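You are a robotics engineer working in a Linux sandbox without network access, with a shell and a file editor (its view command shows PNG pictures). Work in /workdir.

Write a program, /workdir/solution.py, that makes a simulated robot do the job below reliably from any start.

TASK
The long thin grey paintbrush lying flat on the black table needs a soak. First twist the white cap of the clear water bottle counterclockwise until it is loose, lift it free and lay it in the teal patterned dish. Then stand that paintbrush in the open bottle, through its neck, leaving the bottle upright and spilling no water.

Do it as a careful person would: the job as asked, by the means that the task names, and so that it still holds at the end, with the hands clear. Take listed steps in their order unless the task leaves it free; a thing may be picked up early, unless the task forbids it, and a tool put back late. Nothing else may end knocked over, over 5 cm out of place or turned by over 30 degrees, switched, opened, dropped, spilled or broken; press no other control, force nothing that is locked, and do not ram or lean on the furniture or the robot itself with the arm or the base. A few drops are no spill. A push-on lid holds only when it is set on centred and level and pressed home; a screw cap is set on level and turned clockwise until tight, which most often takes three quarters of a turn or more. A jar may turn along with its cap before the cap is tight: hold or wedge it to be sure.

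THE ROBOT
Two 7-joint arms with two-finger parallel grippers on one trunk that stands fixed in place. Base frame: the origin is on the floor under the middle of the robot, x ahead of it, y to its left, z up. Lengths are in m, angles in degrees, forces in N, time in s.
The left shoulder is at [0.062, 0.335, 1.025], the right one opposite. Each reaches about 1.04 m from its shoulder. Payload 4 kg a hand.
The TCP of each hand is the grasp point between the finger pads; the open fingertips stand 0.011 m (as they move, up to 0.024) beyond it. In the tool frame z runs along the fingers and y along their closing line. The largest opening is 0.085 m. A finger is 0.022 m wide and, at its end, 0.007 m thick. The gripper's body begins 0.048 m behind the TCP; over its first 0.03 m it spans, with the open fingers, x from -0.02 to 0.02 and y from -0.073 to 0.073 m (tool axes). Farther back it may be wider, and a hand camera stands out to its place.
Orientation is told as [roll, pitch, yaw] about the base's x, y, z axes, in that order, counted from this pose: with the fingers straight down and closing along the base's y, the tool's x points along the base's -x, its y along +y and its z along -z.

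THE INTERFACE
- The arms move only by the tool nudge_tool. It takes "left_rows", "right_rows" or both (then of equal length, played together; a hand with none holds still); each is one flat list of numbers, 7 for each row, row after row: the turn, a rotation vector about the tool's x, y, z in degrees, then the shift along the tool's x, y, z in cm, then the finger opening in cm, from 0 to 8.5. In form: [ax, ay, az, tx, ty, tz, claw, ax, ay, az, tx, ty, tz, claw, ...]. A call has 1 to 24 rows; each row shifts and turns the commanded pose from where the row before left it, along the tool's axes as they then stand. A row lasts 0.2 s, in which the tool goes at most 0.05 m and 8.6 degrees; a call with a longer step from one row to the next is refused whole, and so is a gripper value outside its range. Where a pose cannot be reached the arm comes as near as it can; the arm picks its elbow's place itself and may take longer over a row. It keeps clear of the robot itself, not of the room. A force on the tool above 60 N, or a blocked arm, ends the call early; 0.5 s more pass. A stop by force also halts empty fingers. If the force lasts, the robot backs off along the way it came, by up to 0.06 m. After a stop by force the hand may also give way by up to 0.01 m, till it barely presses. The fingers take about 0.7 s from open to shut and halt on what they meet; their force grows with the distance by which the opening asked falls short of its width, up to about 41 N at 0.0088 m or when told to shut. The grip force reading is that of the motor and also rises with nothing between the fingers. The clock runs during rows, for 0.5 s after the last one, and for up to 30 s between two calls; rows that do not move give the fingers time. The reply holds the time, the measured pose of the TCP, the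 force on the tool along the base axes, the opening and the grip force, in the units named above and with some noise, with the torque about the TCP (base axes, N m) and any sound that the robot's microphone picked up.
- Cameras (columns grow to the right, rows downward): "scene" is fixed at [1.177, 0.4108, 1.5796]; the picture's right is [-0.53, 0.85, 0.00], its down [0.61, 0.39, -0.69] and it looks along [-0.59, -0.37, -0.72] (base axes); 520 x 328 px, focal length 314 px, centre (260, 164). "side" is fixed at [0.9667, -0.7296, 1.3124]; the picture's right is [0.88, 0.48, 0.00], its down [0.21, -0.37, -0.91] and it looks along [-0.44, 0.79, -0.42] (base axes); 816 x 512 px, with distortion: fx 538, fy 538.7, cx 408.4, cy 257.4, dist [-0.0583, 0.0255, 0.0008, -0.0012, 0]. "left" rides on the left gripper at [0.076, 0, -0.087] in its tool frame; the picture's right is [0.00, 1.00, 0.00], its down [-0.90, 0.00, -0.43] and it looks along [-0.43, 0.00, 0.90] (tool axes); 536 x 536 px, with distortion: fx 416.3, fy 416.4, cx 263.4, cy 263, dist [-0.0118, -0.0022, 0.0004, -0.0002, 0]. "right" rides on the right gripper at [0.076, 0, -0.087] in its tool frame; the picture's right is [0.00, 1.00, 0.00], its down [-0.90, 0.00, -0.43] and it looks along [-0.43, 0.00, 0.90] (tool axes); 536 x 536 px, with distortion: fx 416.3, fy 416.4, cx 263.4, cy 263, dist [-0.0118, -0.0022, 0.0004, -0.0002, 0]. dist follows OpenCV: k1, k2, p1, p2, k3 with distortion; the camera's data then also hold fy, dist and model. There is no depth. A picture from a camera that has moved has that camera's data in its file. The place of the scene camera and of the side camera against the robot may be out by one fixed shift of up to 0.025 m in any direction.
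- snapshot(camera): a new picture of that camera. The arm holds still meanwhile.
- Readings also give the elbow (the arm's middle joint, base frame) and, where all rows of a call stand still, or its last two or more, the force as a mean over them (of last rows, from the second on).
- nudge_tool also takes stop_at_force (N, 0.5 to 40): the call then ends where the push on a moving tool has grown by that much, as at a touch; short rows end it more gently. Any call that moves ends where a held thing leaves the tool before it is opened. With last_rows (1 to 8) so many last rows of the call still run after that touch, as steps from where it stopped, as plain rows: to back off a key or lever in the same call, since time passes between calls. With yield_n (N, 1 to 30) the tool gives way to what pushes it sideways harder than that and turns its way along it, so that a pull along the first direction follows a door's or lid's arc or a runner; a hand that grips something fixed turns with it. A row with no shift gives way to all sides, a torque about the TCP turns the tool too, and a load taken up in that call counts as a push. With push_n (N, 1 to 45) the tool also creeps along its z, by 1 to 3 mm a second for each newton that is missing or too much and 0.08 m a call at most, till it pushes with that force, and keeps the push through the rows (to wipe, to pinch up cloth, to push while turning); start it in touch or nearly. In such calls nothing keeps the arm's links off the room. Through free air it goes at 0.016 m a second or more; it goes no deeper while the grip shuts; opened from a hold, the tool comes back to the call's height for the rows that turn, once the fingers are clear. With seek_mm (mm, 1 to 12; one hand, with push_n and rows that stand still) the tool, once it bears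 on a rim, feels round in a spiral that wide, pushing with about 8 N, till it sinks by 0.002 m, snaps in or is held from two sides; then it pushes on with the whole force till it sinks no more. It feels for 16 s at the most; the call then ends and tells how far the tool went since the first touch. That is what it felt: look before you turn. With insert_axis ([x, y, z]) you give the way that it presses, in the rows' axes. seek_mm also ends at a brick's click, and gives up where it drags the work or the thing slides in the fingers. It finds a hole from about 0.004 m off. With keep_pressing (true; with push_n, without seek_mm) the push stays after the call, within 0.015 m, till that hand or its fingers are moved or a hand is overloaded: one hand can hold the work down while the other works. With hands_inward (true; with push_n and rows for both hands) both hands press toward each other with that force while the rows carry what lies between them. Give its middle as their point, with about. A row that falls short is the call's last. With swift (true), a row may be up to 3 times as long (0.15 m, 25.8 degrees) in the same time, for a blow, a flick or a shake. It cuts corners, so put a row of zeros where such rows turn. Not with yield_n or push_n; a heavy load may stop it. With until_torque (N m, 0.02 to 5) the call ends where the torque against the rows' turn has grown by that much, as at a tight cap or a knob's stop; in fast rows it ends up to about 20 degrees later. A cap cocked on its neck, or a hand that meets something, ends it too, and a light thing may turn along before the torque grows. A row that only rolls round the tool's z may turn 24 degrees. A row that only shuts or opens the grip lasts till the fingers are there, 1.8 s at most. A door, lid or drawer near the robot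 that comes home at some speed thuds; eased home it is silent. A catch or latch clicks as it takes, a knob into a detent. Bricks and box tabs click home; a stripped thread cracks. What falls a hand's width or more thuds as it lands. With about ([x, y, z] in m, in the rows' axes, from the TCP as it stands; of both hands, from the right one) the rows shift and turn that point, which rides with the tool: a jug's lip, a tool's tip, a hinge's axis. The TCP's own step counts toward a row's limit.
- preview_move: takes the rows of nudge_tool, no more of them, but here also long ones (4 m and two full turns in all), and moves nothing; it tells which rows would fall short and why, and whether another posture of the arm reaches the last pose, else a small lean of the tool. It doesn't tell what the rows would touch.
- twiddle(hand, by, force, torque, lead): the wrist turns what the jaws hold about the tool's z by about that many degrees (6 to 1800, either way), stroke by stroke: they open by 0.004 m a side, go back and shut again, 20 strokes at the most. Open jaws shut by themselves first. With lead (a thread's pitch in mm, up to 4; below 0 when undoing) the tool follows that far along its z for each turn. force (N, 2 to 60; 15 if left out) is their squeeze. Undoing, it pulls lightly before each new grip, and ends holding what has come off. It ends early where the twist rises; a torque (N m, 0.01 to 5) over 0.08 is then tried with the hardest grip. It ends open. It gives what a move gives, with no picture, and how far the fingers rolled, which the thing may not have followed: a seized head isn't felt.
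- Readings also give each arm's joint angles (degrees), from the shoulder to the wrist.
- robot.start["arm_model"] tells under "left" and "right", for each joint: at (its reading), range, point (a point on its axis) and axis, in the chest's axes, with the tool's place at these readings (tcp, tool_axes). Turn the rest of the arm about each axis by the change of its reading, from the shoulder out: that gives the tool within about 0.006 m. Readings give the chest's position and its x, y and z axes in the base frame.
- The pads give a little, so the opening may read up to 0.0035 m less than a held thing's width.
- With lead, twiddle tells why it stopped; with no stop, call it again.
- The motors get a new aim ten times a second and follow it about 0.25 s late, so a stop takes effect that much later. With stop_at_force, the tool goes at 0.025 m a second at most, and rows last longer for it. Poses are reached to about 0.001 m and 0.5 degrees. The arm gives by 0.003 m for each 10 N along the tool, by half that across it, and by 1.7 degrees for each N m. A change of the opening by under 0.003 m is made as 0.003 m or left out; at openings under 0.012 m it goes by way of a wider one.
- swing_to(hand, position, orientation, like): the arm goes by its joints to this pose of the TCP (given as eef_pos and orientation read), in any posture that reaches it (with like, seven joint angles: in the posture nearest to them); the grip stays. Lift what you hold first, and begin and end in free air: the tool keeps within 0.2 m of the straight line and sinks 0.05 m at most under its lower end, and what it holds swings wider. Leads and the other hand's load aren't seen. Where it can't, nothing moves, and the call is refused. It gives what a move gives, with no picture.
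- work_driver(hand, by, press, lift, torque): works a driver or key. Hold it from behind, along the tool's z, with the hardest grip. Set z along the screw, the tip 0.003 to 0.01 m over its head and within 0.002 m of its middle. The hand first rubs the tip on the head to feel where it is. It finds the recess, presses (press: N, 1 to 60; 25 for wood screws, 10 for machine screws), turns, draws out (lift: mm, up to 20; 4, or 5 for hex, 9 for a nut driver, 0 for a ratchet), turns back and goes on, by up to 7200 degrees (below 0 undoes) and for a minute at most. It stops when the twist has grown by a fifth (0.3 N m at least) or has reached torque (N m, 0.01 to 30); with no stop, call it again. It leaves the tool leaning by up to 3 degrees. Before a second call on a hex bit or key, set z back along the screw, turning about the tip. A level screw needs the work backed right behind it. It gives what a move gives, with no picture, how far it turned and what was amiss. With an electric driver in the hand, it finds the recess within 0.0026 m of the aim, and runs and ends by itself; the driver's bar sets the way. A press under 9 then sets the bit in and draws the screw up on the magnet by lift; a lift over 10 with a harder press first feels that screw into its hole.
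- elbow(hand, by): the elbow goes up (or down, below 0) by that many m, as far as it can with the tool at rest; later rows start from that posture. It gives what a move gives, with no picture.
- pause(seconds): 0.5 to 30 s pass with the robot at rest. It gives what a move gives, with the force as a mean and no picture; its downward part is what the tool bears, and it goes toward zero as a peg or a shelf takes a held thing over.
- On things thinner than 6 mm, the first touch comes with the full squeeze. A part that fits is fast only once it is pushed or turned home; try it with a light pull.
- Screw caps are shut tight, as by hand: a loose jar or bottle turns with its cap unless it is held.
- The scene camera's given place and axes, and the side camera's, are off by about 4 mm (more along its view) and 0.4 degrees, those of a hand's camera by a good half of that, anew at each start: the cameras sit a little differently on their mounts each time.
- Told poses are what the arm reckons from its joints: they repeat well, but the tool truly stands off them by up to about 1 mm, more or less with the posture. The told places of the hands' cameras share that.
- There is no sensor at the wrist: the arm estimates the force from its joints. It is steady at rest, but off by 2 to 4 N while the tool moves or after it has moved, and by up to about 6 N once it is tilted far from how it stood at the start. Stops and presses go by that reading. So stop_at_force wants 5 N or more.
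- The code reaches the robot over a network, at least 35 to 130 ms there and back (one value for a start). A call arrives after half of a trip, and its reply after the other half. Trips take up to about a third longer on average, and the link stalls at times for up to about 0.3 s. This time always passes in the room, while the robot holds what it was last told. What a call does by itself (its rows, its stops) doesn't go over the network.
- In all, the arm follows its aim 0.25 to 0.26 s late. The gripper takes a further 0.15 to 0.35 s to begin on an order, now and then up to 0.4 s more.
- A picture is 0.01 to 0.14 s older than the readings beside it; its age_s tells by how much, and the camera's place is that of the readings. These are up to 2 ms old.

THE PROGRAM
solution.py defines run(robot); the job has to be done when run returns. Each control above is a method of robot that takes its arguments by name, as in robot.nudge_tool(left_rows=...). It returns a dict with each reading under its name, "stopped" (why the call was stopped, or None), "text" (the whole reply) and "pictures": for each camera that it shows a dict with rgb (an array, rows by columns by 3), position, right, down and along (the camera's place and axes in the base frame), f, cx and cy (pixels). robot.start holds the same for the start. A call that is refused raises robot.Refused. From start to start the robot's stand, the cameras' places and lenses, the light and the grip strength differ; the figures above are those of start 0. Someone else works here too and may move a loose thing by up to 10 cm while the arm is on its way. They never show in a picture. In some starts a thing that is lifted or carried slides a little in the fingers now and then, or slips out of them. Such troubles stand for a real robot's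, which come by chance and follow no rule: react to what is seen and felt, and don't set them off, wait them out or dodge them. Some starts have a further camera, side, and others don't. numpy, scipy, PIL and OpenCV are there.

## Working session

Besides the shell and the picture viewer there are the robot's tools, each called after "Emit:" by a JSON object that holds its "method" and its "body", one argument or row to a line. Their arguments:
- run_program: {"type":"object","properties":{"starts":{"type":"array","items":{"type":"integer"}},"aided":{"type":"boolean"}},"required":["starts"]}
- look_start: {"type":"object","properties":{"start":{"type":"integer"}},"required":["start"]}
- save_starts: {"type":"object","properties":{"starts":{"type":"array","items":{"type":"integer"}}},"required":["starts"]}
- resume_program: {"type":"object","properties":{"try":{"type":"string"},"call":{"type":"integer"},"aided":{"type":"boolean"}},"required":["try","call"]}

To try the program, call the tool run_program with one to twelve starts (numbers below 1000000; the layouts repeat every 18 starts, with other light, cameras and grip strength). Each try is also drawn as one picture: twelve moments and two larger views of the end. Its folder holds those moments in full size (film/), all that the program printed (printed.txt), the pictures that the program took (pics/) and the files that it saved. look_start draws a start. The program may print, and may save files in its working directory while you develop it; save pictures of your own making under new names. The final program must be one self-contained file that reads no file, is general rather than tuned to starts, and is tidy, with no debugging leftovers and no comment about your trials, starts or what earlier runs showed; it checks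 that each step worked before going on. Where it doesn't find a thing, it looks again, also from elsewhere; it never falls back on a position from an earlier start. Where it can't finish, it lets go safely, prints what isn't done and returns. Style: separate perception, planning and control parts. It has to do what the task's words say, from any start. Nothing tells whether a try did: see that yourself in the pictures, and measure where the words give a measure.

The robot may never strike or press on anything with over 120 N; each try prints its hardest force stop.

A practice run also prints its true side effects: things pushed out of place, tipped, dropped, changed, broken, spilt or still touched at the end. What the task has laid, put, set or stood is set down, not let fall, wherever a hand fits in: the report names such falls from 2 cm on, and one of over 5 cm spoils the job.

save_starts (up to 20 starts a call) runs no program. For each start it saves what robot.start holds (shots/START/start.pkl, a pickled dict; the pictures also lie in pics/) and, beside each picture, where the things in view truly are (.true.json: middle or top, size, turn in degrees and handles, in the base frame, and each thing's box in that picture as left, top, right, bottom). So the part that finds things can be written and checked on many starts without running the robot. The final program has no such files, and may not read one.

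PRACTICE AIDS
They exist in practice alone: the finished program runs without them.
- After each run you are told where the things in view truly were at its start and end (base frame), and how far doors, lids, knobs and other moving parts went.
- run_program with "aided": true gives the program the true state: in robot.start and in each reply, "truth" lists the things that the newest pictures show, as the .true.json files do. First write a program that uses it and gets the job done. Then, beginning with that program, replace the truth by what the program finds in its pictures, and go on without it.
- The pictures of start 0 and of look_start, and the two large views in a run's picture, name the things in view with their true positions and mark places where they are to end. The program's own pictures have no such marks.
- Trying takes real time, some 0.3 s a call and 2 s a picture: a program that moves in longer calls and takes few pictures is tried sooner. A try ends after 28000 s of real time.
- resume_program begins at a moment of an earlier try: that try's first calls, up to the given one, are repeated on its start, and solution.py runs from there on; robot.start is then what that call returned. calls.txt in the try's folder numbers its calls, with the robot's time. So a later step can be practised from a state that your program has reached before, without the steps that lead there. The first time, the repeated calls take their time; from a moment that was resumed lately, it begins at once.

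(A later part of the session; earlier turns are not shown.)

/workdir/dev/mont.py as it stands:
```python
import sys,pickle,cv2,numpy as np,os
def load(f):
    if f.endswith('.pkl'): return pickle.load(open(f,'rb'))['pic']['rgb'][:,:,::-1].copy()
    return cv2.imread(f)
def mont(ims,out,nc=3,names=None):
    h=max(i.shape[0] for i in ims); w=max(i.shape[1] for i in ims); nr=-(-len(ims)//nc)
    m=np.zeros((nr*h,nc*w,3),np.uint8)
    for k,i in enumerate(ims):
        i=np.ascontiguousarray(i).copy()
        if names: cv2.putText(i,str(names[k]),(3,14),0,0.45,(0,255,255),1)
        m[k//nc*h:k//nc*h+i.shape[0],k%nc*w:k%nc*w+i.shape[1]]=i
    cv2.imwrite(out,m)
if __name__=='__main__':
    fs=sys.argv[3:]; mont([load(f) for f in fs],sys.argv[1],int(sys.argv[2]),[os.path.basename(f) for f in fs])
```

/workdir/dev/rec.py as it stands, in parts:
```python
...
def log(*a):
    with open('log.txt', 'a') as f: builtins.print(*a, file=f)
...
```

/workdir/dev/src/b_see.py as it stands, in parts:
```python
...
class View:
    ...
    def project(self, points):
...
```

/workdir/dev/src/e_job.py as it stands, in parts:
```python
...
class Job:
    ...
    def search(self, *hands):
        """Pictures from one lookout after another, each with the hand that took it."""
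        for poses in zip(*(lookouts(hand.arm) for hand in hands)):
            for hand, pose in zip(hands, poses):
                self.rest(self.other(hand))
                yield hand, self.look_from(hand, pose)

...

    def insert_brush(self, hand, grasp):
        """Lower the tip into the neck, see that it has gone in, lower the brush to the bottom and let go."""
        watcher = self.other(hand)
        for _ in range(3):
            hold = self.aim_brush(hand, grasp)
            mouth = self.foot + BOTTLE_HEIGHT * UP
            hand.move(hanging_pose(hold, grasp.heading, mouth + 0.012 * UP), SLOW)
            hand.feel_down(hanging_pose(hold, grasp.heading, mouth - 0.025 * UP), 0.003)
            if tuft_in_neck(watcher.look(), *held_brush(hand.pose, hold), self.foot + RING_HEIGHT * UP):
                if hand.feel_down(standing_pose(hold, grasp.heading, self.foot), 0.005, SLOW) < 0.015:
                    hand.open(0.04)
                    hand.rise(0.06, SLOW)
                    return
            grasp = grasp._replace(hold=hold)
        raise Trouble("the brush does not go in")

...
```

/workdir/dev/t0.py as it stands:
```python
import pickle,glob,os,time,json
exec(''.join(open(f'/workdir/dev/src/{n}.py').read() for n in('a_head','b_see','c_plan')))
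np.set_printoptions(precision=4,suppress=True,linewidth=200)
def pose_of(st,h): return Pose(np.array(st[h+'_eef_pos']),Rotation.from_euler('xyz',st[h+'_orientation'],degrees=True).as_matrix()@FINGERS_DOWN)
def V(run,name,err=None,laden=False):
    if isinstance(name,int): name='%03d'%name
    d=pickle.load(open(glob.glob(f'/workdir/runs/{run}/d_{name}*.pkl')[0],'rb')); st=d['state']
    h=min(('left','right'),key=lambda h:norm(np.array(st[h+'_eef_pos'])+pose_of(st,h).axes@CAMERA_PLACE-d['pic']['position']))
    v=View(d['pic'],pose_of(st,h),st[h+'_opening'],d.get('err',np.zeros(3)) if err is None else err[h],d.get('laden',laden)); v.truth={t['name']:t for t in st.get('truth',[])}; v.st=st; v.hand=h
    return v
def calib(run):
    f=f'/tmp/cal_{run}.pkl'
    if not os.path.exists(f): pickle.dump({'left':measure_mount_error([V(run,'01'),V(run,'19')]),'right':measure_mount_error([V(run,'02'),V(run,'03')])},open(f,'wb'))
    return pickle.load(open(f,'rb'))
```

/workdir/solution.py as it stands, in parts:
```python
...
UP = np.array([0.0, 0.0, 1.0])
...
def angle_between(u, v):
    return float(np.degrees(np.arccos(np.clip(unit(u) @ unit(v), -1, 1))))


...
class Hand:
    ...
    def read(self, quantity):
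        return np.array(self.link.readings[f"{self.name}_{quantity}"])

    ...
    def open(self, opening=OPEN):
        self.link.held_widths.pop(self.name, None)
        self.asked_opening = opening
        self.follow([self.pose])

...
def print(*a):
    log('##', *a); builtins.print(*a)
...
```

```bash
cd /workdir; for s in 2 4 9 10 12; do echo "== $s"; grep -n "grip_brush\|slipped" runs/008_start$s/log.txt | sed 's/pick_up_brush>//; s/ q \[.*Lz [0-9.]*//' | cut -c1-230; done; echo; for s in 1 5 6 7 8 11; do echo "== $s"; grep -n "grip_brush" runs/008_start$s/log.txt | sed 's/pick_up_brush>//; s/ q \[.*Lz [0-9.]*//' | cut -c1-150 | tail -5; done
```

```text
== 2
140:108 180 grip_brush nudge l 3 [0.6017, 0.3222, 0.7775] 0.0241 F [2.3, -1.5, 2.2] T [0.08, 0.47, 0.06] 
141:109 182 grip_brush nudge l 7 [0.6017, 0.3219, 0.7638] 0.0241 F [3.3, -0.9, 3.5] T [0.06, 0.52, -0.05] stopped in row 7 (left hand): the force on the tool changed by as much as was asked; the c
142:110 183 grip_brush nudge l 1 [0.6017, 0.322, 0.7648] 0.0241 F [2.1, -0.4, 1.1] T [0.06, 0.28, -0.05] 
143:111 184 grip_brush nudge l 1 [0.6018, 0.3219, 0.7649] 0.0087 F [2.1, -0.5, 1.2] T [0.08, 0.28, -0.05] 
144:112 185 grip_brush nudge l 4 [0.6014, 0.3211, 0.7946] 0.0087 F [1.9, -1.4, 0.7] T [0.19, 0.26, -0.1] 
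145:113 187 grip_brush>withdraw nudge l 10 [0.6014, 0.3212, 0.8671] 0.0 F [1.4, -2.1, 1.9] T [0.27, 0.21, -0.08] stopped in row 4 (left hand): the held thing left the tool; the commanded pose is now the 
146:## Trouble: what the left hand held has slipped out.
175:134 217 grip_brush nudge l 3 [0.5928, 0.3251, 0.7775] 0.0244 F [1.6, -0.8, 0.4] T [0.1, 0.23, -0.15] 
176:135 218 grip_brush nudge l 7 [0.5922, 0.3244, 0.7637] 0.0244 F [1.2, -1.8, 1.9] T [0.23, 0.42, -0.03] stopped in row 7 (left hand): the force on the tool changed by as much as was asked; the c
177:136 219 grip_brush nudge l 1 [0.5921, 0.3255, 0.765] 0.0244 F [1.6, -0.9, 1.8] T [0.06, 0.33, -0.15] 
178:137 221 grip_brush nudge l 1 [0.5921, 0.3255, 0.765] 0.0087 F [1.6, -1.0, 1.8] T [0.07, 0.33, -0.15] 
179:138 222 grip_brush nudge l 4 [0.5919, 0.325, 0.795] 0.0087 F [1.7, -1.8, 1.1] T [0.18, 0.3, -0.28] 
180:139 225 grip_brush>withdraw nudge l 10 [0.5913, 0.3239, 0.9867] 0.0087 F [2.3, -1.1, 1.3] T [0.17, 0.31, -0.21] 
== 4
143:111 202 grip_brush nudge l 3 [0.6917, 0.3656, 0.7773] 0.0236 F [0.9, -1.2, 2.3] T [0.28, 0.11, 0.07] 
144:112 204 grip_brush nudge l 8 [0.6913, 0.365, 0.764] 0.0236 F [1.2, -0.7, 2.2] T [0.13, -0.03, 0.31] stopped in row 8 (left hand): the force on the tool changed by as much as was asked; the c
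145:113 205 grip_brush nudge l 1 [0.6914, 0.3648, 0.7648] 0.0236 F [1.4, -0.5, 1.2] T [0.05, -0.08, 0.14] 
146:114 206 grip_brush nudge l 1 [0.6914, 0.3648, 0.7649] 0.0084 F [1.5, -0.5, 1.1] T [0.06, -0.08, 0.15] 
147:115 208 grip_brush nudge l 4 [0.6917, 0.3647, 0.795] 0.0084 F [-0.5, 1.3, 1.4] T [-0.06, -0.18, -0.07] 
148:116 210 grip_brush>withdraw nudge l 10 [0.6913, 0.365, 0.964] 0.0 F [-0.8, 1.3, 0.1] T [-0.28, -0.32, -0.18] stopped in row 9 (left hand): the held thing left the tool; the commanded pose is now the 
149:## Trouble: what the left hand held has slipped out.
== 9
112:89 152 grip_brush nudge l 2 [0.6507, 0.3713, 0.7774] 0.0243 F [1.0, -1.5, -1.6] T [0.14, 0.11, -0.06] 
113:90 154 grip_brush nudge l 8 [0.6509, 0.3705, 0.7643] 0.0243 F [0.3, -1.0, -0.1] T [0.07, 0.07, 0.07] stopped in row 7 (left hand): the force on the tool changed by as much as was asked; the c
114:91 155 grip_brush nudge l 1 [0.6516, 0.3712, 0.7651] 0.0243 F [0.3, -1.4, -1.1] T [0.11, -0.02, 0.01] 
115:92 156 grip_brush nudge l 1 [0.6516, 0.3712, 0.7653] 0.0089 F [0.8, -0.8, -0.3] T [0.02, 0.04, 0.02] 
116:93 158 grip_brush nudge l 4 [0.651, 0.3711, 0.7953] 0.0 F [0.8, -0.7, -0.7] T [0.01, 0.03, -0.07] stopped in row 4 (left hand): the held thing left the tool; the commanded pose is now the 
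117:## Trouble: what the left hand held has slipped out.
146:114 190 grip_brush nudge l 2 [0.6461, 0.3718, 0.7771] 0.0235 F [1.3, -0.9, -0.1] T [0.09, 0.03, 0.03] 
147:115 192 grip_brush nudge l 8 [0.6458, 0.3728, 0.7642] 0.0235 F [0.3, -1.6, 0.3] T [0.19, 0.0, -0.01] stopped in row 8 (left hand): the force on the tool changed by as much as was asked; the c
148:116 193 grip_brush nudge l 1 [0.646, 0.3724, 0.7652] 0.0235 F [0.3, -1.9, -0.3] T [0.18, -0.04, -0.03] 
149:117 194 grip_brush nudge l 1 [0.646, 0.3724, 0.7652] 0.0089 F [0.4, -1.9, -0.1] T [0.18, -0.04, -0.03] 
150:118 196 grip_brush nudge l 4 [0.6466, 0.3725, 0.795] 0.0089 F [0.3, 0.4, -1.3] T [-0.07, -0.02, -0.04] 
151:119 198 grip_brush>withdraw nudge l 10 [0.6453, 0.3715, 0.9865] 0.0089 F [0.1, 0.4, -1.8] T [-0.1, -0.15, -0.06] 
== 10
130:101 168 grip_brush nudge l 3 [0.6875, 0.3561, 0.7762] 0.0235 F [2.0, -0.3, -0.4] T [-0.03, 0.24, 0.03] 
131:102 170 grip_brush nudge l 7 [0.6875, 0.355, 0.7639] 0.0235 F [-0.2, -0.9, 0.4] T [-0.01, 0.09, 0.04] stopped in row 7 (left hand): the force on the tool changed by as much as was asked; the c
132:103 170 grip_brush nudge l 1 [0.6874, 0.3548, 0.7649] 0.0235 F [0.1, -1.1, -0.4] T [-0.06, 0.06, 0.03] 
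133:104 172 grip_brush nudge l 1 [0.6875, 0.3548, 0.7649] 0.0088 F [0.1, -1.1, -0.4] T [-0.06, 0.06, 0.03] 
134:105 173 grip_brush nudge l 4 [0.6878, 0.3553, 0.7951] 0.0 F [0.5, 0.0, -1.6] T [0.05, 0.17, -0.06] stopped in row 4 (left hand): the held thing left the tool; the commanded pose is now the 
135:## Trouble: what the left hand held has slipped out.
164:126 205 grip_brush nudge l 3 [0.6851, 0.3571, 0.7773] 0.024 F [2.1, -2.4, 0.1] T [0.26, 0.32, 0.18] 
165:127 207 grip_brush nudge l 8 [0.6857, 0.3572, 0.764] 0.024 F [1.1, -0.7, 0.4] T [-0.07, 0.33, 0.09] stopped in row 8 (left hand): the force on the tool changed by as much as was asked; the c
166:128 208 grip_brush nudge l 1 [0.6857, 0.357, 0.765] 0.024 F [1.4, -1.1, -0.8] T [0.02, 0.32, 0.1] 
167:129 209 grip_brush nudge l 1 [0.6857, 0.3581, 0.7651] 0.0084 F [1.4, -1.6, -1.4] T [0.1, 0.25, 0.1] 
168:130 210 grip_brush nudge l 4 [0.6859, 0.3575, 0.795] 0.0084 F [0.7, -1.4, -0.9] T [0.15, 0.21, 0.01] 
169:131 213 grip_brush>withdraw nudge l 10 [0.6857, 0.3572, 0.9863] 0.0084 F [0.5, 0.1, -0.8] T [0.01, 0.17, 0.02] 
== 12
139:107 182 grip_brush nudge l 3 [0.6415, 0.4059, 0.7778] 0.0237 F [1.5, 0.8, 1.4] T [-0.35, 0.12, -0.01] 
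140:108 184 grip_brush nudge l 8 [0.642, 0.4063, 0.7641] 0.0237 F [-0.8, 0.9, 2.8] T [-0.27, -0.19, 0.05] stopped in row 8 (left hand): the force on the tool changed by as much as was asked; the c
141:109 185 grip_brush nudge l 1 [0.6424, 0.4061, 0.7649] 0.0237 F [-0.3, 1.4, 1.2] T [-0.31, -0.11, -0.02] 
142:110 186 grip_brush nudge l 1 [0.6424, 0.4062, 0.765] 0.0087 F [-0.1, 1.3, 1.4] T [-0.32, -0.09, -0.03] 
143:111 188 grip_brush nudge l 4 [0.6428, 0.4056, 0.7951] 0.0 F [-0.3, -1.0, -1.7] T [0.0, -0.14, -0.18] stopped in row 4 (left hand): the held thing left the tool; the commanded pose is now the 
144:## Trouble: what the left hand held has slipped out.
173:132 219 grip_brush nudge l 3 [0.6385, 0.4077, 0.7773] 0.0243 F [-0.3, -1.8, 2.3] T [0.19, -0.22, 0.1] 
174:133 221 grip_brush nudge l 7 [0.6377, 0.4077, 0.7636] 0.0243 F [-1.0, -1.0, 2.3] T [0.12, -0.2, -0.04] stopped in row 7 (left hand): the force on the tool changed by as much as was asked; the c
175:134 222 grip_brush nudge l 1 [0.638, 0.4077, 0.7647] 0.0243 F [0.0, -0.2, 0.8] T [-0.07, -0.13, -0.01] 
176:135 224 grip_brush nudge l 1 [0.6379, 0.4077, 0.7648] 0.0087 F [-0.2, 0.0, 0.8] T [-0.09, -0.15, -0.01] 
177:136 225 grip_brush nudge l 4 [0.6381, 0.4075, 0.795] 0.0087 F [0.7, 0.5, -2.0] T [-0.11, -0.02, -0.01] 
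178:137 226 grip_brush>withdraw nudge l 10 [0.6385, 0.4073, 0.8576] 0.0 F [0.4, -0.2, -0.4] T [-0.11, 0.0, -0.15] stopped in row 4 (left hand): the held thing left the tool; the commanded pose is now the 
179:## Trouble: what the left hand held has slipped out.
208:158 259 grip_brush nudge l 3 [0.6326, 0.3979, 0.7776] 0.0243 F [-0.9, 0.8, 0.9] T [-0.26, -0.17, -0.02] 
209:159 261 grip_brush nudge l 8 [0.6319, 0.399, 0.7638] 0.0243 F [-1.1, -1.0, 2.8] T [0.03, -0.1, 0.0] stopped in row 7 (left hand): the force on the tool changed by as much as was asked; the c
210:160 262 grip_brush nudge l 1 [0.6318, 0.3987, 0.7647] 0.0243 F [-0.9, -1.0, 0.2] T [-0.03, -0.13, -0.06] 
211:161 264 grip_brush nudge l 1 [0.6318, 0.3987, 0.7648] 0.0087 F [-0.8, -1.1, 0.2] T [-0.01, -0.13, -0.05] 
212:162 265 grip_brush nudge l 4 [0.6318, 0.3994, 0.7952] 0.0087 F [-1.4, -0.6, -1.2] T [-0.09, -0.21, -0.27] 
213:163 268 grip_brush>withdraw nudge l 10 [0.632, 0.399, 0.986] 0.0087 F [-0.8, 0.6, 0.0] T [-0.29, -0.13, 0.0] 

== 1
141:109 178 grip_brush nudge l 8 [0.6521, 0.3211, 0.7646] 0.0239 F [0.9, 1.0, 1.9] T [-0.03, 0.06, 0.0] stopped in row 8 (left hand): the force on the
142:110 179 grip_brush nudge l 1 [0.6523, 0.3212, 0.7657] 0.0239 F [0.5, 0.6, 0.1] T [-0.02, -0.11, -0.05] 
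143:111 180 grip_brush nudge l 1 [0.6524, 0.3213, 0.7657] 0.0088 F [0.5, 0.5, 0.2] T [0.01, -0.11, -0.05] 
144:112 182 grip_brush nudge l 4 [0.6522, 0.3214, 0.7955] 0.0088 F [0.8, 1.5, -0.9] T [-0.17, -0.11, 0.07] 
145:113 184 grip_brush>withdraw nudge l 10 [0.652, 0.3212, 0.9874] 0.0088 F [1.3, 0.9, -0.6] T [-0.04, 0.04, -0.04] 
== 5
110:88 156 grip_brush nudge l 8 [0.6023, 0.3233, 0.7641] 0.0244 F [0.3, -0.5, 0.4] T [0.19, 0.15, 0.05] stopped in row 8 (left hand): the force on the
111:89 157 grip_brush nudge l 1 [0.6024, 0.3234, 0.7651] 0.0244 F [-0.1, -0.5, -1.9] T [0.18, 0.02, -0.01] 
112:90 158 grip_brush nudge l 1 [0.6025, 0.3234, 0.7652] 0.0088 F [-0.3, -0.5, -1.8] T [0.19, -0.01, -0.02] 
113:91 160 grip_brush nudge l 4 [0.6027, 0.324, 0.7947] 0.0088 F [-0.2, -1.8, -0.7] T [0.38, -0.07, 0.02] 
114:92 162 grip_brush>withdraw nudge l 10 [0.6023, 0.3237, 0.9871] 0.0088 F [1.2, -0.7, -1.4] T [0.31, 0.27, -0.04] 
== 6
126:100 183 grip_brush nudge l 7 [0.6508, 0.3694, 0.7641] 0.0239 F [-1.2, 0.2, 3.3] T [0.31, 0.17, 0.14] stopped in row 7 (left hand): the force on th
127:101 184 grip_brush nudge l 1 [0.6509, 0.3695, 0.7652] 0.0239 F [-0.4, 0.1, 1.3] T [0.34, 0.24, 0.09] 
128:102 185 grip_brush nudge l 1 [0.6509, 0.3696, 0.7652] 0.0087 F [-0.3, -0.4, 1.3] T [0.42, 0.19, 0.23] 
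129:103 186 grip_brush nudge l 4 [0.6507, 0.3694, 0.7953] 0.0087 F [0.1, -0.2, 0.1] T [0.41, 0.07, 0.19] 
130:104 189 grip_brush>withdraw nudge l 10 [0.6507, 0.3696, 0.9873] 0.0087 F [-0.3, -0.2, 0.3] T [0.36, 0.3, 0.34] 
== 7
341:250 428 grip_brush nudge l 8 [0.6561, 0.3748, 0.7643] 0.024 F [-0.5, 1.1, 1.3] T [-0.13, 0.05, -0.05] stopped in row 8 (left hand): the force on t
342:251 429 grip_brush nudge l 1 [0.6552, 0.3739, 0.7652] 0.024 F [0.0, 0.7, 0.0] T [-0.09, 0.09, -0.06] 
343:252 430 grip_brush nudge l 1 [0.6553, 0.374, 0.7653] 0.0087 F [0.1, 0.6, 0.0] T [-0.08, 0.1, -0.05] 
344:253 432 grip_brush nudge l 4 [0.6554, 0.3737, 0.7957] 0.0087 F [-0.6, -0.2, -0.2] T [-0.02, -0.01, -0.06] 
345:254 434 grip_brush>withdraw nudge l 10 [0.6548, 0.3741, 0.9872] 0.0087 F [-0.5, -0.4, -1.3] T [-0.06, -0.1, -0.04] 
== 8
128:100 165 grip_brush nudge l 8 [0.6398, 0.3626, 0.7638] 0.0244 F [-1.5, -0.2, 2.9] T [-0.04, -0.21, -0.03] stopped in row 8 (left hand): the force o
129:101 166 grip_brush nudge l 1 [0.6397, 0.3627, 0.7648] 0.0244 F [-1.3, -0.5, 1.0] T [0.04, -0.18, -0.1] 
130:102 167 grip_brush nudge l 1 [0.6397, 0.3627, 0.7648] 0.0088 F [-1.3, -0.5, 1.0] T [0.02, -0.2, -0.09] 
131:103 168 grip_brush nudge l 4 [0.6394, 0.3628, 0.7946] 0.0088 F [1.6, 0.6, -1.6] T [-0.04, 0.27, -0.05] 
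132:104 171 grip_brush>withdraw nudge l 10 [0.6395, 0.3627, 0.9874] 0.0088 F [-0.4, 0.6, -1.3] T [0.03, -0.07, -0.01] 
== 11
134:106 184 grip_brush nudge l 8 [0.6023, 0.3221, 0.7638] 0.0244 F [2.2, 0.7, 3.6] T [-0.04, 0.33, -0.17] stopped in row 8 (left hand): the force on t
135:107 185 grip_brush nudge l 1 [0.6026, 0.322, 0.7651] 0.0244 F [3.5, 0.8, 1.4] T [0.06, 0.44, 0.02] 
136:108 187 grip_brush nudge l 1 [0.6026, 0.322, 0.7651] 0.0087 F [3.4, 0.7, 1.4] T [0.04, 0.43, 0.02] 
137:109 188 grip_brush nudge l 4 [0.602, 0.3218, 0.7948] 0.0087 F [1.9, 1.6, 2.1] T [0.01, 0.32, 0.03] 
138:110 191 grip_brush>withdraw nudge l 10 [0.6025, 0.3214, 0.9902] 0.0087 F [1.7, 1.5, -1.1] T [-0.08, 0.3, -0.17] 
```

```bash
cd /workdir; ls runs/006_start2 | head -60 | tr '\n' ' '; echo; cat dev/t3.py | head -40; sed -n 1,200p runs/006_start2/printed.txt | cut -c1-200 | tail -40
```

```text
calls.txt d_01_lsurvey.pkl d_02_rsurvey.pkl d_03_cap_a.pkl d_04_cap_b.pkl d_05_cap_c.pkl d_06_cap_d.pkl d_07_cap_e.pkl d_08_cap_f.pkl d_09_cap_g.pkl d_10_lifted.pkl d_11_carry.pkl d_12_dish.pkl d_13_dish.pkl d_14_dish.pkl d_15_placed.pkl d_16_neck_a.pkl d_17_neck_b.pkl d_18_neck_c.pkl d_19_brush_a.pkl d_20_brush_b.pkl d_21_brush_c.pkl d_22_grip.pkl d_23_lift.pkl d_24_turn.pkl d_25_near.pkl d_26_ins_a.pkl d_27_ins_b.pkl d_28_ins_c.pkl d_29_ins_d.pkl d_30_ins_e.pkl d_31_ins_f.pkl d_32_ins_g.pkl d_33_end.pkl d_34_end.pkl film film.png log.txt pics printed.txt solution.py 
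from t0 import *
from mont import mont
ims=[]
for i in range(8):
    run=f'006_start{i}'
    st=pickle.load(open(f'../shots/{i}/start.pkl','rb'))
    vs=[View(st['pictures']['left'],pose_of(st,'left'),0.085)]+[V(run,n) for n in('01','19','20')]
    print(i,*[(measure_mount_error([v])*1e3).round(1) for v in vs])
    err=calib(run); o=[]
    for nm in('19','20'):
        v=V(run,nm,err); s,b=find_brush(v,0.7455); t=v.truth.get('grey paintbrush')
        o.append('%.2f %s %.1f|'%(s,((along_brush(b,0.188)-t['centre']+0.088*towards(t['yaw']))*1000).round(1)[:2],heading_of(-b.along)-t['yaw']))
    v=V(run,'04',err); B=np.array(v.truth['water bottle']['centre']); B[2]=0.953
    print('     ',*o,((cap_near(v,B,0.03)-B)*1e3).round(1))
    v=V(run,'21',err); t=v.truth['grey paintbrush']; u=towards(t['yaw']); c=np.array(t['centre'])
    P=c+u*np.arange(-0.125,0.02,0.00025)[::-1,None,None]+np.cross(u,UP)*np.arange(-0.02,0.02,0.00025)[None,:,None]
    im=v.sample(v.rgb,P); ims.append((255*(im[:,:,::-1]/255)**0.6).clip(0,255).astype(np.uint8))
mont(ims,'/tmp/m.png',8)
```

```bash
cd /workdir; cat > /tmp/z.py <<'EOF'
exec(open('/workdir/dev/t0.py').read())
for s in range(8):
    run=f'006_start{s}'; print(s)
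    for n in range(22,33):
        try: v=V(run,'%02d'%n)
        except Exception as e: continue
        t=v.truth.get('grey paintbrush'); P=pose_of(v.st,'left')
        if t: print('  ',n,'t%.0f'%v.st['clock'],'z %.3f'%P.place[2],'tilt %.0f'%angle_between(P.axes[:,2],-UP),((np.array(t['centre'])-P.place)@P.axes*1000).round(1), v.st['left_opening'])
EOF
python3 /tmp/z.py | head -90; grep -n "22_grip\|grip'" -A14 runs/006_start2/solution.py | tail -40 | cut -c1-220
```

```text
0
   22 t117 z 0.765 tilt 1 [87.5 -0.3 19.8] 0.0088
   23 t119 z 0.951 tilt 0 [87.1  0.2 20.5] 0.0088
   24 t123 z 1.019 tilt 90 [88.7  0.3 19.8] 0.0088
   25 t126 z 1.140 tilt 90 [88.1  0.5 19.6] 0.0088
   26 t128 z 1.140 tilt 90 [87.6  0.4 19.6] 0.0088
   27 t130 z 1.140 tilt 90 [88.3  0.5 20.6] 0.0088
   28 t134 z 1.140 tilt 90 [88.4  0.4 20.8] 0.0088
   29 t134 z 1.124 tilt 90 [88.4  0.2 20.5] 0.0088
   30 t137 z 1.093 tilt 90 [88.2  0.9 20.2] 0.0088
   31 t144 z 0.952 tilt 90 [89.4  1.  20.3] 0.0088
   32 t144 z 0.952 tilt 90 [89.4  1.  20.3] 0.0088
1
   22 t117 z 0.765 tilt 0 [87.  -1.6 19.1] 0.0088
   23 t119 z 0.950 tilt 0 [87.9 -1.7 18.9] 0.0088
   24 t123 z 1.019 tilt 90 [89.  -0.2 17.2] 0.0088
   25 t126 z 1.141 tilt 90 [89.5  0.9 17.7] 0.0088
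   26 t128 z 1.141 tilt 90 [89.6  0.7 17.3] 0.0088
   27 t130 z 1.139 tilt 90 [89.5  0.  17.4] 0.0088
   28 t133 z 1.139 tilt 90 [89.5  0.7 16.9] 0.0088
   29 t134 z 1.125 tilt 90 [89.3  0.5 17.3] 0.0088
   30 t136 z 1.095 tilt 90 [89.9  0.6 17.7] 0.0088
   31 t143 z 0.953 tilt 90 [89.7  0.2 17.7] 0.0088
   32 t143 z 0.953 tilt 90 [89.7  0.2 17.7] 0.0088
2
   22 t116 z 0.765 tilt 0 [87.9 -0.1 18.5] 0.0087
   23 t118 z 0.950 tilt 0 [90.2  0.4 19. ] 0.0087
   24 t123 z 1.021 tilt 90 [91.  -0.2 19.8] 0.0087
   25 t126 z 1.140 tilt 90 [91.2  0.6 20.3] 0.0087
   26 t128 z 1.140 tilt 90 [91.2  0.3 20.6] 0.0087
   27 t130 z 1.140 tilt 90 [91.  -0.5 20.1] 0.0087
   28 t133 z 1.140 tilt 90 [91.2 -0.4 20.6] 0.0087
   29 t134 z 1.126 tilt 90 [91.2  0.1 20.4] 0.0087
   30 t137 z 1.097 tilt 90 [91.5  0.1 20.2] 0.0087
   31 t144 z 0.957 tilt 90 [92.7 -0.3 20.6] 0.0087
   32 t144 z 0.957 tilt 90 [92.7 -0.3 20.6] 0.0087
3
   22 t117 z 0.765 tilt 0 [88.1 -0.4 19.2] 0.0087
   23 t119 z 0.948 tilt 0 [88.4 -0.4 19.2] 0.0087
   24 t125 z 1.023 tilt 90 [89.8  0.2 18.3] 0.0087
   25 t127 z 1.141 tilt 90 [89.7  0.4 19.4] 0.0087
   26 t129 z 1.140 tilt 90 [88.9  0.5 18.4] 0.0087
   27 t131 z 1.139 tilt 90 [89.4  0.1 18.6] 0.0087
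   28 t134 z 1.140 tilt 90 [89.6  0.3 19. ] 0.0087
   29 t135 z 1.125 tilt 90 [89.6 -0.2 18.9] 0.0087
   30 t137 z 1.095 tilt 90 [90.   0.7 18.6] 0.0087
   31 t144 z 0.955 tilt 90 [90.  -0.1 18.4] 0.0087
   32 t144 z 0.955 tilt 90 [90.  -0.1 18.4] 0.0087
4
   22 t117 z 0.765 tilt 1 [88.2  0.2 17.8] 0.0089
   23 t119 z 0.950 tilt 0 [88.7 -0.2 17.6] 0.0089
   24 t123 z 1.019 tilt 90 [88.3 -1.4 19. ] 0.0089
   25 t127 z 1.140 tilt 90 [88.2 -0.5 17.9] 0.0089
   26 t129 z 1.140 tilt 90 [88.3 -0.4 17.9] 0.0089
   27 t131 z 1.139 tilt 90 [88.  -0.1 17.7] 0.0089
   28 t135 z 1.139 tilt 90 [88.4 -0.1 17.6] 0.0089
   29 t136 z 1.124 tilt 90 [87.7  0.2 18.4] 0.0089
   30 t139 z 1.094 tilt 90 [88.7 -0.3 18.5] 0.0089
   31 t146 z 0.950 tilt 90 [89.7 -0.1 17.7] 0.0089
   32 t146 z 0.950 tilt 90 [89.7 -0.1 17.7] 0.0089
5
   22 t122 z 0.765 tilt 0 [87.4 -0.3 18.3] 0.0088
   23 t123 z 0.950 tilt 0 [87.7 -0.1 18.4] 0.0088
   24 t128 z 1.019 tilt 90 [87.3  0.4 18. ] 0.0088
   25 t131 z 1.140 tilt 90 [87.4 -0.1 18.1] 0.0088
   26 t134 z 1.140 tilt 90 [88.1 -0.5 18.2] 0.0088
   27 t135 z 1.139 tilt 90 [87.1  0.1 18.2] 0.0088
   28 t138 z 1.139 tilt 90 [88.   0.  18.3] 0.0088
   29 t139 z 1.124 tilt 90 [87.9  0.4 17.8] 0.0088
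   30 t141 z 1.093 tilt 90 [87.2  0.1 17.7] 0.0088
   31 t148 z 0.952 tilt 90 [87.9 -0.3 17.4] 0.0088
   32 t148 z 0.952 tilt 90 [87.9 -0.3 17.4] 0.0088
6
   22 t115 z 0.765 tilt 0 [87.7  0.2 18.7] 0.0087
   23 t117 z 0.950 tilt 0 [88.8  0.3 19.1] 0.0087
   24 t121 z 1.020 tilt 90 [91.6 -0.3 20. ] 0.0087
   25 t124 z 1.140 tilt 90 [90.9  0.1 19.6] 0.0087
   26 t126 z 1.140 tilt 90 [90.7 -0.1 19.7] 0.0087
   27 t128 z 1.139 tilt 90 [91.1 -0.5 19.5] 0.0087
   28 t130 z 1.139 tilt 90 [93.5  0.4 19. ] 0.0085
   29 t131 z 1.128 tilt 90 [92.6  0.  18.8] 0.0085
   30 t134 z 1.098 tilt 90 [93.9 -0.2 18.5] 0.0085
   31 t141 z 0.953 tilt 90 [93.5  0.3 19.2] 0.0085
   32 t141 z 0.953 tilt 90 [93.5  0.3 19.2] 0.0085
7
   22 t119 z 0.765 tilt 0 [87.5  0.2 19.3] 0.0087
   23 t121 z 0.950 tilt 0 [87.6  0.3 19.3] 0.0087
   24 t125 z 1.021 tilt 90 [87.7 -0.  18.6] 0.0087
   25 t128 z 1.140 tilt 90 [88.3 -0.7 18.9] 0.0087
   26 t131 z 1.141 tilt 90 [88.5  0.1 19.3] 0.0087
52:        print('grip',h,cm,r[h+'_opening'],r[h+'_grip_force'],r[h+'_force'],r[h+'_wrist_torque'],r[h+'_eef_pos'],r['stopped'],r['clock']); return r
53-    def snap(s,c,name):
54-        r=s.call('snapshot',camera=c); p=r['pictures'][c]
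55-        pickle.dump(dict(pic=p,state={k:v for k,v in s.last.items() if k not in('pictures','arm_model')}),open(f'd_{name}.pkl','wb'))
56-        return p
57-def aim(head,tilt):
58-    a,t=np.radians([head,tilt])
59-    z=np.array([np.sin(t)*np.cos(a),np.sin(t)*np.sin(a),-np.cos(t)]); x=np.array([np.cos(t)*np.cos(a),np.cos(t)*np.sin(a),np.sin(t)])
60-    return np.c_[x,np.cross(z,x),z]
61-def swing(b,h,p,R,seed):
62-    A=Arm(b.r.start['arm_model'][h]); q,ok=A.ik(np.array(p,float),R,seed)
63-    r=b.call('swing_to',hand=h,position=[float(x) for x in p],orientation=[float(x) for x in to_rpy(R)],like=[float(x) for x in q])
64-    return r
65-class Cam:
66-    def __init__(s,p):
--
160:    b.grip('left',0); look(b,'left','22_grip')
161-    def held(): 
162-        p,R=b.pose('left'); print('   held',b.last['left_opening'],R.T@(C('grey paintbrush')-p),T['grey paintbrush']['tilt'])
163-    held()
164-    b.move('left',G+[0,0,0.95],aim(a,0)); look(b,'left','23_lift'); held()
165-    RI=roll(aim(bearing('left',B())-24,90),180)
166-    b.move('left',(0.76,0.15,1.02),RI,step=0.02); look(b,'left','24_turn'); held()
167-    b.move('left',B()+[0,0.12,1.14]-RI[:,2]*0.02,RI,step=0.02);look(b,'left','25_near'); held()
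168-    def view(hd,tilt,dist,z,name):
169-        R=aim(hd,tilt); al=R@[-0.43,0,0.9]
170-        b.move('right',camat(B()+[0,0,z]-al*dist,R),R); look(b,'right',name)
171-    view(55,75,0.2,0.9,'26_ins_a')
172-    if b.last['left_opening']<0.003: return
173-    b.move('left',B()+[0,0,1.14]-RI[:,2]*0.02,RI,step=0.02);look(b,'right','27_ins_b'); held()
174-    view(45,75,0.2,0.9,'27_ins_b2') if 0 else None; view(-5,75,0.2,0.9,'28_ins_c')
```

```bash
cd /workdir; sed -n 86,95p runs/008_start9/calls.txt | cut -c1-260; cp solution.py /tmp/sol_008.py; cat > solution.py <<'EOF'
import numpy as np
from scipy.spatial.transform import Rotation
def run(robot):
    print([k for k in robot.start])
    def show(tag):
        r=robot.snapshot(camera='left')
        t=[x for x in r.get('truth',[]) if 'brush' in x['name']]
        R=Rotation.from_euler('xyz',r['left_orientation'],degrees=True).as_matrix()@np.diag([-1,1,-1])
        print(tag,'%.1f'%r['clock'],r['left_eef_pos'],r['left_orientation'],r['left_opening'],r['left_grip_force'],((np.array(t[0]['centre'])-r['left_eef_pos'])@R*1000).round(1) if t else None, (t[0].get('tilt'),t[0].get('yaw')) if t else None)
    show('start')
    for i in range(8):
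        r=robot.nudge_tool(left_rows=[0,0,0,0,0,-0.75,0]); print(r['stopped']); show(i)
    for i in range(5):
        r=robot.nudge_tool(left_rows=[0,0,0,0,0,-2,0]*2); print(r['stopped']); show(i)
EOF
```

```text
86 148.5 s nudge_tool
87 151.0 s nudge_tool
88 151.1 s snapshot
89 152.1 s nudge_tool
90 154.2 s nudge_tool
91 154.9 s nudge_tool
92 156.3 s nudge_tool
93 157.8 s nudge_tool
94 158.6 s nudge_tool
95 160.1 s nudge_tool
```

Emit:
{"method": "resume_program", "body": {
  "try": "008_start9",
  "call": 92,
  "aided": true
}}

```text
start 9: the program crashed; ended at 156 s after 1 calls; force stops 0; side effects: brush long is still touched; picture: runs/009_start9/film.png
truly, at the start (base frame, m): water bottle middle [0.77, -0.09, 0.832], turned -90.0 degrees; grey paintbrush middle [0.74, 0.37, 0.746], turned 0.0 degrees
truly, at the end (base frame, m): water bottle middle [0.771, -0.09, 0.832], turned -89.0 degrees; grey paintbrush middle [0.74, 0.371, 0.746], turned 0.0 degrees; mosaic letter middle [0.918, 0.322, 0.755], turned -90.0 degrees; stencilled serif letter middle [0.813, 0.156, 0.755], turned -90.0 degrees; stencilled tee letter middle [0.915, 0.449, 0.755], turned -90.0 degrees; filler tub middle [1.004, 0.16, 0.765], turned -144.0 degrees; tub lid middle [1.004, 0.16, 0.789], turned -144.0 degrees
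['stopped', 'text', 'clock', 'left_eef_pos', 'left_orientation', 'left_force', 'left_mean force', 'left_wrist_torque', 'left_opening', 'left_grip_force', 'left_joint angles', 'left_elbow', 'right_eef_pos', 'right_orientation', 'right_force', 'right_mean force', 'right_wrist_torque', 'right_opening', 'right_grip_force', 'right_joint angles', 'right_elbow', "left joints allow a turn about the tool's z of", 'chest position', 'chest axes', 'truth', 'pictures', 'arm_model']
Traceback (most recent call last):
  File "solution.py", line 10, in run
    show('start')
    ~~~~^^^^^^^^^
  File "solution.py", line 8, in show
    R=Rotation.from_euler('xyz',r['left_orientation'],degrees=True).as_matrix()@np.diag([-1,1,-1])
                                ~^^^^^^^^^^^^^^^^^^^^
KeyError: 'left_orientation'
```

```bash
cd /workdir; cat > /tmp/h1.py <<'EOF'
import numpy as np
from scipy.spatial.transform import Rotation
S={}
def call(robot,c,**k):
    r=getattr(robot,c)(**k); S.update(r); return r
def show(robot,tag):
    r=call(robot,'snapshot',camera='left'); r=S
    t=[x for x in r.get('truth',[]) if 'brush' in x['name']]
    R=Rotation.from_euler('xyz',r['left_orientation'],degrees=True).as_matrix()@np.diag([-1,1,-1])
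    print(tag,'%.1f'%r['clock'],r['left_eef_pos'],r['left_orientation'],r['left_opening'],r['left_grip_force'],((np.array(t[0]['centre'])-r['left_eef_pos'])@R*1000).round(1) if t else None, (t[0].get('tilt'),t[0].get('yaw')) if t else None)
EOF
cat /tmp/h1.py > solution.py; cat >> solution.py <<'EOF'
def run(robot):
    S.update(robot.start)
    show(robot,'start')
    for i in range(8):
        r=call(robot,'nudge_tool',left_rows=[0,0,0,0,0,-0.75,0]); print(r['stopped']); show(robot,i)
    for i in range(5):
        r=call(robot,'nudge_tool',left_rows=[0,0,0,0,0,-2,0]*2); print(r['stopped']); show(robot,i)
EOF
```

```text
(no output)
```

Emit:
{"method": "resume_program", "body": {
  "try": "008_start9",
  "call": 92,
  "aided": true
}}

```text
start 9: the program ran to its end; ended at 168 s after 27 calls; force stops 0; side effects: brush long is still touched; picture: runs/010_start9/film.png
truly, at the start (base frame, m): water bottle middle [0.77, -0.09, 0.832], turned -90.0 degrees; grey paintbrush middle [0.74, 0.37, 0.746], turned 0.0 degrees
truly, at the end (base frame, m): water bottle middle [0.771, -0.09, 0.832], turned -89.0 degrees; grey paintbrush middle [0.738, 0.371, 1.005], turned 0.0 degrees; filler crumb middle [0.769, 0.202, 0.741], turned -90.0 degrees; mosaic letter middle [0.918, 0.322, 0.755], turned -90.0 degrees; stencilled serif letter middle [0.813, 0.156, 0.755], turned -90.0 degrees; stencilled tee letter middle [0.915, 0.449, 0.755], turned -90.0 degrees
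start 156.3 [0.6515, 0.3713, 0.7654] [0.2, 0.2, 179.8] 0.0089 45.2 [88.4 -0.1 19.7] (1, 0.0)
None
0 157.1 [0.6505, 0.3711, 0.7722] [0.2, 0.2, 179.8] 0.0089 44.6 [88.4 -0.3 19.5] (1, 0.0)
None
1 158.0 [0.6508, 0.3711, 0.78] [0.2, 0.2, 179.7] 0.0089 45.1 [88.1 -0.4 19.3] (1, 0.0)
None
2 158.8 [0.6506, 0.3711, 0.7874] [0.2, 0.2, 179.7] 0.0089 44.9 [88.3 -0.4 19.7] (1, 0.0)
None
3 159.6 [0.6501, 0.3712, 0.7952] [0.2, 0.2, 179.8] 0.0089 45.5 [88.8 -0.2 19.5] (1, 0.0)
None
4 160.4 [0.6518, 0.3706, 0.8024] [0.3, 0.2, 179.8] 0.0089 44.3 [88.1  0.2 19.7] (1, 0.0)
None
5 161.2 [0.651, 0.371, 0.8105] [0.2, 0.2, 179.8] 0.0089 44.9 [87.9 -0.4 19.8] (1, 0.0)
None
6 162.0 [0.6508, 0.371, 0.8181] [0.2, 0.2, 179.7] 0.0089 44.6 [88.1 -0.5 20.4] (1, 0.0)
None
7 162.8 [0.6503, 0.371, 0.8253] [0.2, 0.2, 179.7] 0.0089 44.7 [88.6 -0.5 19.6] (1, 0.0)
None
0 164.0 [0.6507, 0.3711, 0.8652] [0.2, 0.2, 179.8] 0.0089 45.2 [88.2 -0.3 19.5] (1, 0.0)
None
1 165.0 [0.6504, 0.371, 0.905] [0.2, 0.2, 179.7] 0.0089 44.7 [88.5 -0.5 19.3] (1, 0.0)
None
2 166.0 [0.6505, 0.3704, 0.945] [0.3, 0.1, 179.7] 0.0089 44.8 [88.5 -0.2 19.2] (1, 0.0)
None
3 167.0 [0.6502, 0.3713, 0.9845] [0.3, 0.1, 179.7] 0.0089 44.9 [87.8 -0.3 19.7] (1, 0.0)
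None
4 168.0 [0.6499, 0.3709, 1.025] [0.2, 0.1, 179.7] 0.0089 45.0 [88.1 -0.6 20.2] (1, 0.0)
```

```bash
cd /workdir; cat /tmp/h1.py > solution.py; cat >> solution.py <<'EOF'
def run(robot):
    S.update(robot.start)
    r=call(robot,'nudge_tool',left_rows=[0,0,0,0,0,-0.75,0]*4); print(r['stopped']); show(robot,0)
    r=call(robot,'nudge_tool',left_rows=[0,0,0,0,0,-1.9,0]*10); print(r['stopped']); show(robot,1)
EOF
```

```text
(no output)
```

Emit:
{"method": "resume_program", "body": {
  "try": "008_start9",
  "call": 92,
  "aided": false
}}

```text
start 9: the program ran to its end; ended at 160 s after 4 calls; force stops 0; side effects: brush long is still touched; picture: runs/011_start9/film.png
truly, at the start (base frame, m): water bottle middle [0.77, -0.09, 0.832], turned -90.0 degrees; grey paintbrush middle [0.74, 0.37, 0.746], turned 0.0 degrees
truly, at the end (base frame, m): water bottle middle [0.771, -0.09, 0.832], turned -89.0 degrees; grey paintbrush middle [0.739, 0.37, 0.966], turned 0.0 degrees; filler crumb middle [0.769, 0.202, 0.741], turned -90.0 degrees; mosaic letter middle [0.918, 0.322, 0.755], turned -90.0 degrees; stencilled serif letter middle [0.813, 0.156, 0.755], turned -90.0 degrees; stencilled tee letter middle [0.915, 0.449, 0.755], turned -90.0 degrees
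None
0 157.6 [0.6509, 0.3714, 0.7955] [0.2, 0.2, 179.8] 0.0089 44.9 None None
None
1 160.2 [0.6504, 0.3702, 0.9851] [0.2, 0.2, 179.7] 0.0089 44.7 None None
```

Emit:
{"method": "resume_program", "body": {
  "try": "008_start9",
  "call": 92,
  "aided": true
}}

```text
start 9: the program ran to its end; ended at 158 s after 4 calls; force stops 0; side effects: none; picture: runs/012_start9/film.png
truly, at the start (base frame, m): water bottle middle [0.77, -0.09, 0.832], turned -90.0 degrees; grey paintbrush middle [0.74, 0.37, 0.746], turned 0.0 degrees
truly, at the end (base frame, m): water bottle middle [0.771, -0.09, 0.832], turned -89.0 degrees; grey paintbrush middle [0.736, 0.371, 0.746], turned 0.0 degrees; mosaic letter middle [0.918, 0.322, 0.755], turned -90.0 degrees; stencilled serif letter middle [0.813, 0.156, 0.755], turned -90.0 degrees; stencilled tee letter middle [0.915, 0.449, 0.755], turned -90.0 degrees; tub lid middle [1.004, 0.16, 0.789], turned -144.0 degrees; filler tub middle [1.004, 0.16, 0.765], turned -144.0 degrees
None
0 157.6 [0.6509, 0.3714, 0.7955] [0.2, 0.2, 179.8] 0.0089 0.8 [88.   0.  23.8] (2, 0.0)
stopped in row 1 (left hand): the held thing left the tool; the commanded pose is now the measured one
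1 158.4 [0.6512, 0.3711, 0.8097] [0.2, 0.2, 179.8] 0.0 36.6 [84.6 -0.4 64. ] (1, 0.0)
```

```bash
cd /workdir; cat > /tmp/z.py <<'EOF'
import re,numpy as np
for s in range(1,13):
    L=open(f'/workdir/runs/008_start{s}/log.txt').read().split('\n'); left=None; out=[]
    for l in L:
        m=re.search(r' (nudge|swing) l \d+ \[([^\]]*)\] ([\d.]+)',l)
        if m: left=np.array(eval(m.group(2))); op=m.group(3)
        if 'tuft_in_space [' in l:
            t=np.array([float(x) for x in l.split('[')[1].strip(' ]').split()]); out.append(str(((t-left)*1000).round().astype(int))+op)
        if 'tuft_in_neck' in l: out.append(l.split()[-1])
    print(s,' '.join(out))
EOF
python3 /tmp/z.py; grep -n "insert_brush\|tuft_in\|find_ring\|##" runs/008_start7/log.txt | sed 's/insert_brush/I/; s/ T \[.*Lz [0-9.]*//' | cut -c1-190 | sed -n 1,50p
```

```text
1 [  10  -14 -182]0.0088 False [   9  -15 -182]0.0088 True
2 [  10  -17 -184]0.0087 False [   9  -16 -185]0.0084 False [   9  -16 -186]0.0084 True
3 
4 
5 [  10  -14 -181]0.0088 False [  10  -15 -182]0.0088 True
6 [  10  -15 -185]0.0087 True
7 [   9  -16 -181]0.0087 False [  10  -15 -182]0.0087 False [   8  -17 -181]0.0087 False [   8  -13 -182]0.0087 False [   9  -16 -182]0.0087 False [   9  -15 -182]0.0087 False [   8  -15 -183]0.0087 False [  11  -14 -184]0.0087 False [   9  -17 -183]0.0087 True
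8 [   9  -17 -186]0.0084 True
9 [  13  -15 -186]0.0084 True
10 [   9  -14 -187]0.0084 False [  11  -16 -187]0.0084 False [   9  -17 -186]0.0084 True
11 [  10  -16 -179]0.0087 True
12 [   8  -15 -183]0.0087 True
91:       find_ring [ 0.771  -0.1388  0.9094]
94:       find_ring [ 0.7699 -0.14    0.9094]
118:95 167 I>aim_brush>carry_brush nudge l 1 [0.6511, 0.3211, 0.9871] 0.0087 F [0.8, -0.3, -1.3] 
119:96 172 I>aim_brush>carry_brush nudge l 24 [0.7353, -0.0245, 1.1065] 0.0087 F [1.6, -0.7, 1.4] 
120:97 174 I>aim_brush>carry_brush nudge l 7 [0.7596, -0.1247, 1.1364] 0.0087 F [4.0, 0.1, 0.7] 
121:98 175 I>aim_brush>carry_brush nudge l 1 [0.7605, -0.1248, 1.1374] 0.0087 F [3.9, -0.8, 1.4] 
122:99 180 I>aim_brush>sight_brush>look_from>travel nudge r 8 [0.6725, -0.1759, 0.9845] 0.0852 F [-0.2, 1.3, 3.0] 
123:   pic 23 right I>aim_brush>sight_brush>look_from
124:       find_ring [ 0.7703 -0.1398  0.9094]
125:       tuft_in_space None
126:101 183 I>aim_brush>sight_brush>look_from>travel nudge r 8 [0.7337, -0.2392, 0.9858] 0.0852 F [0.4, 0.3, 3.1] 
127:   pic 24 right I>aim_brush>sight_brush>look_from
128:       find_ring [ 0.7703 -0.1399  0.9094]
129:       tuft_in_space [ 0.7693 -0.1404  0.9563]
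130:103 184 I nudge l 2 [0.761, -0.124, 1.1272] 0.0087 F [3.8, -0.5, 2.9] 
131:104 188 I nudge l 13 [0.7607, -0.124, 1.09] 0.0087 F [3.5, -0.6, 2.3] 
132:   pic 25 right I
133:       tuft_in_neck False
134:106 190 I>aim_brush>carry_brush nudge l 5 [0.761, -0.1239, 1.1349] 0.0087 F [3.6, -0.1, 1.5] 
135:107 190 I>aim_brush>carry_brush nudge l 1 [0.761, -0.1237, 1.1398] 0.0087 F [3.6, 0.4, 2.2] 
136:108 191 I>aim_brush>carry_brush nudge l 1 [0.7598, -0.1245, 1.1401] 0.0087 F [3.9, 0.1, 2.5] 
137:109 194 I>aim_brush>sight_brush>look_from>travel nudge r 8 [0.6721, -0.1773, 0.9861] 0.0852 F [0.5, 0.0, 2.2] 
138:   pic 26 right I>aim_brush>sight_brush>look_from
139:       find_ring [ 0.7705 -0.1395  0.9093]
140:       tuft_in_space None
141:111 197 I>aim_brush>sight_brush>look_from>travel nudge r 8 [0.7349, -0.2362, 0.9857] 0.0852 F [1.6, 2.0, 1.9] 
142:   pic 27 right I>aim_brush>sight_brush>look_from
143:       find_ring [ 0.7708 -0.1402  0.9093]
144:       tuft_in_space [ 0.7698 -0.139   0.9578]
145:113 199 I nudge l 2 [0.7619, -0.1236, 1.1283] 0.0087 F [3.5, 0.1, 1.7] 
146:114 202 I nudge l 13 [0.7609, -0.1237, 1.0903] 0.0087 F [2.9, -0.1, 2.3] 
147:   pic 28 right I
148:       tuft_in_neck False
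149:116 204 I>aim_brush>carry_brush nudge l 5 [0.7607, -0.124, 1.1357] 0.0087 F [3.8, 0.0, 1.2] 
150:117 204 I>aim_brush>carry_brush nudge l 1 [0.7628, -0.1233, 1.141] 0.0087 F [3.6, 0.4, 0.6] 
151:118 205 I>aim_brush>carry_brush nudge l 1 [0.7612, -0.124, 1.1409] 0.0087 F [3.7, -0.4, 0.4] 
152:119 209 I>aim_brush>sight_brush>look_from>travel nudge r 8 [0.673, -0.1753, 0.9841] 0.0852 F [-1.5, -0.8, 1.4] 
153:   pic 29 right I>aim_brush>sight_brush>look_from
154:       find_ring [ 0.7709 -0.1392  0.9085]
155:       tuft_in_space None
156:121 212 I>aim_brush>sight_brush>look_from>travel nudge r 8 [0.7365, -0.2376, 0.9854] 0.0852 F [0.3, -0.5, 2.7] 
157:   pic 30 right I>aim_brush>sight_brush>look_from
158:       find_ring [ 0.771  -0.1381  0.9085]
159:       tuft_in_space [ 0.7695 -0.1408  0.9598]
160:123 213 I nudge l 2 [0.7603, -0.124, 1.1279] 0.0087 F [4.2, -0.2, 2.0] 
161:124 217 I nudge l 13 [0.7607, -0.1237, 1.0899] 0.0087 F [3.8, -0.6, 1.7] 
162:   pic 31 right I
163:       tuft_in_neck False
164:## Trouble: the brush does not go in.
179:       find_ring [ 0.7702 -0.1396  0.9093]
```

```bash
cd /workdir; cat > /tmp/z.py <<'EOF'
exec(open('/workdir/dev/t0.py').read())
ims=[]
for s in range(1,13):
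    run=f'008_start{s}'
    L=open(f'/workdir/runs/{run}/log.txt').read().split('\n')
    for i,l in enumerate(L):
        if 'tuft_in_neck' in l:
            n=int(L[i-1].split()[1]); v=V(run,n)
            if s==7 and n>34 and 'False' in l: continue
            P=pose_of(v.st,'left'); c=v.project(P.place+[0.009,-0.015,-0.18]).astype(int)
            im=np.clip(v.rgb,0,255).astype(np.uint8)[...,::-1][max(0,c[1]-80):c[1]+50,c[0]-55:c[0]+55]
            im=cv2.resize(np.ascontiguousarray(im),(275,325),interpolation=cv2.INTER_CUBIC); cv2.putText(im,f'{s}/{n} {l.split()[-1]}',(5,20),0,0.6,(0,255,255),2); ims.append(im)
while len(ims)%6: ims.append(np.zeros_like(ims[0]))
cv2.imwrite('/tmp/show.png',np.vstack([np.hstack(ims[i:i+6]) for i in range(0,len(ims),6)]))
EOF
python3 /tmp/z.py
```

```text
(no output)
```

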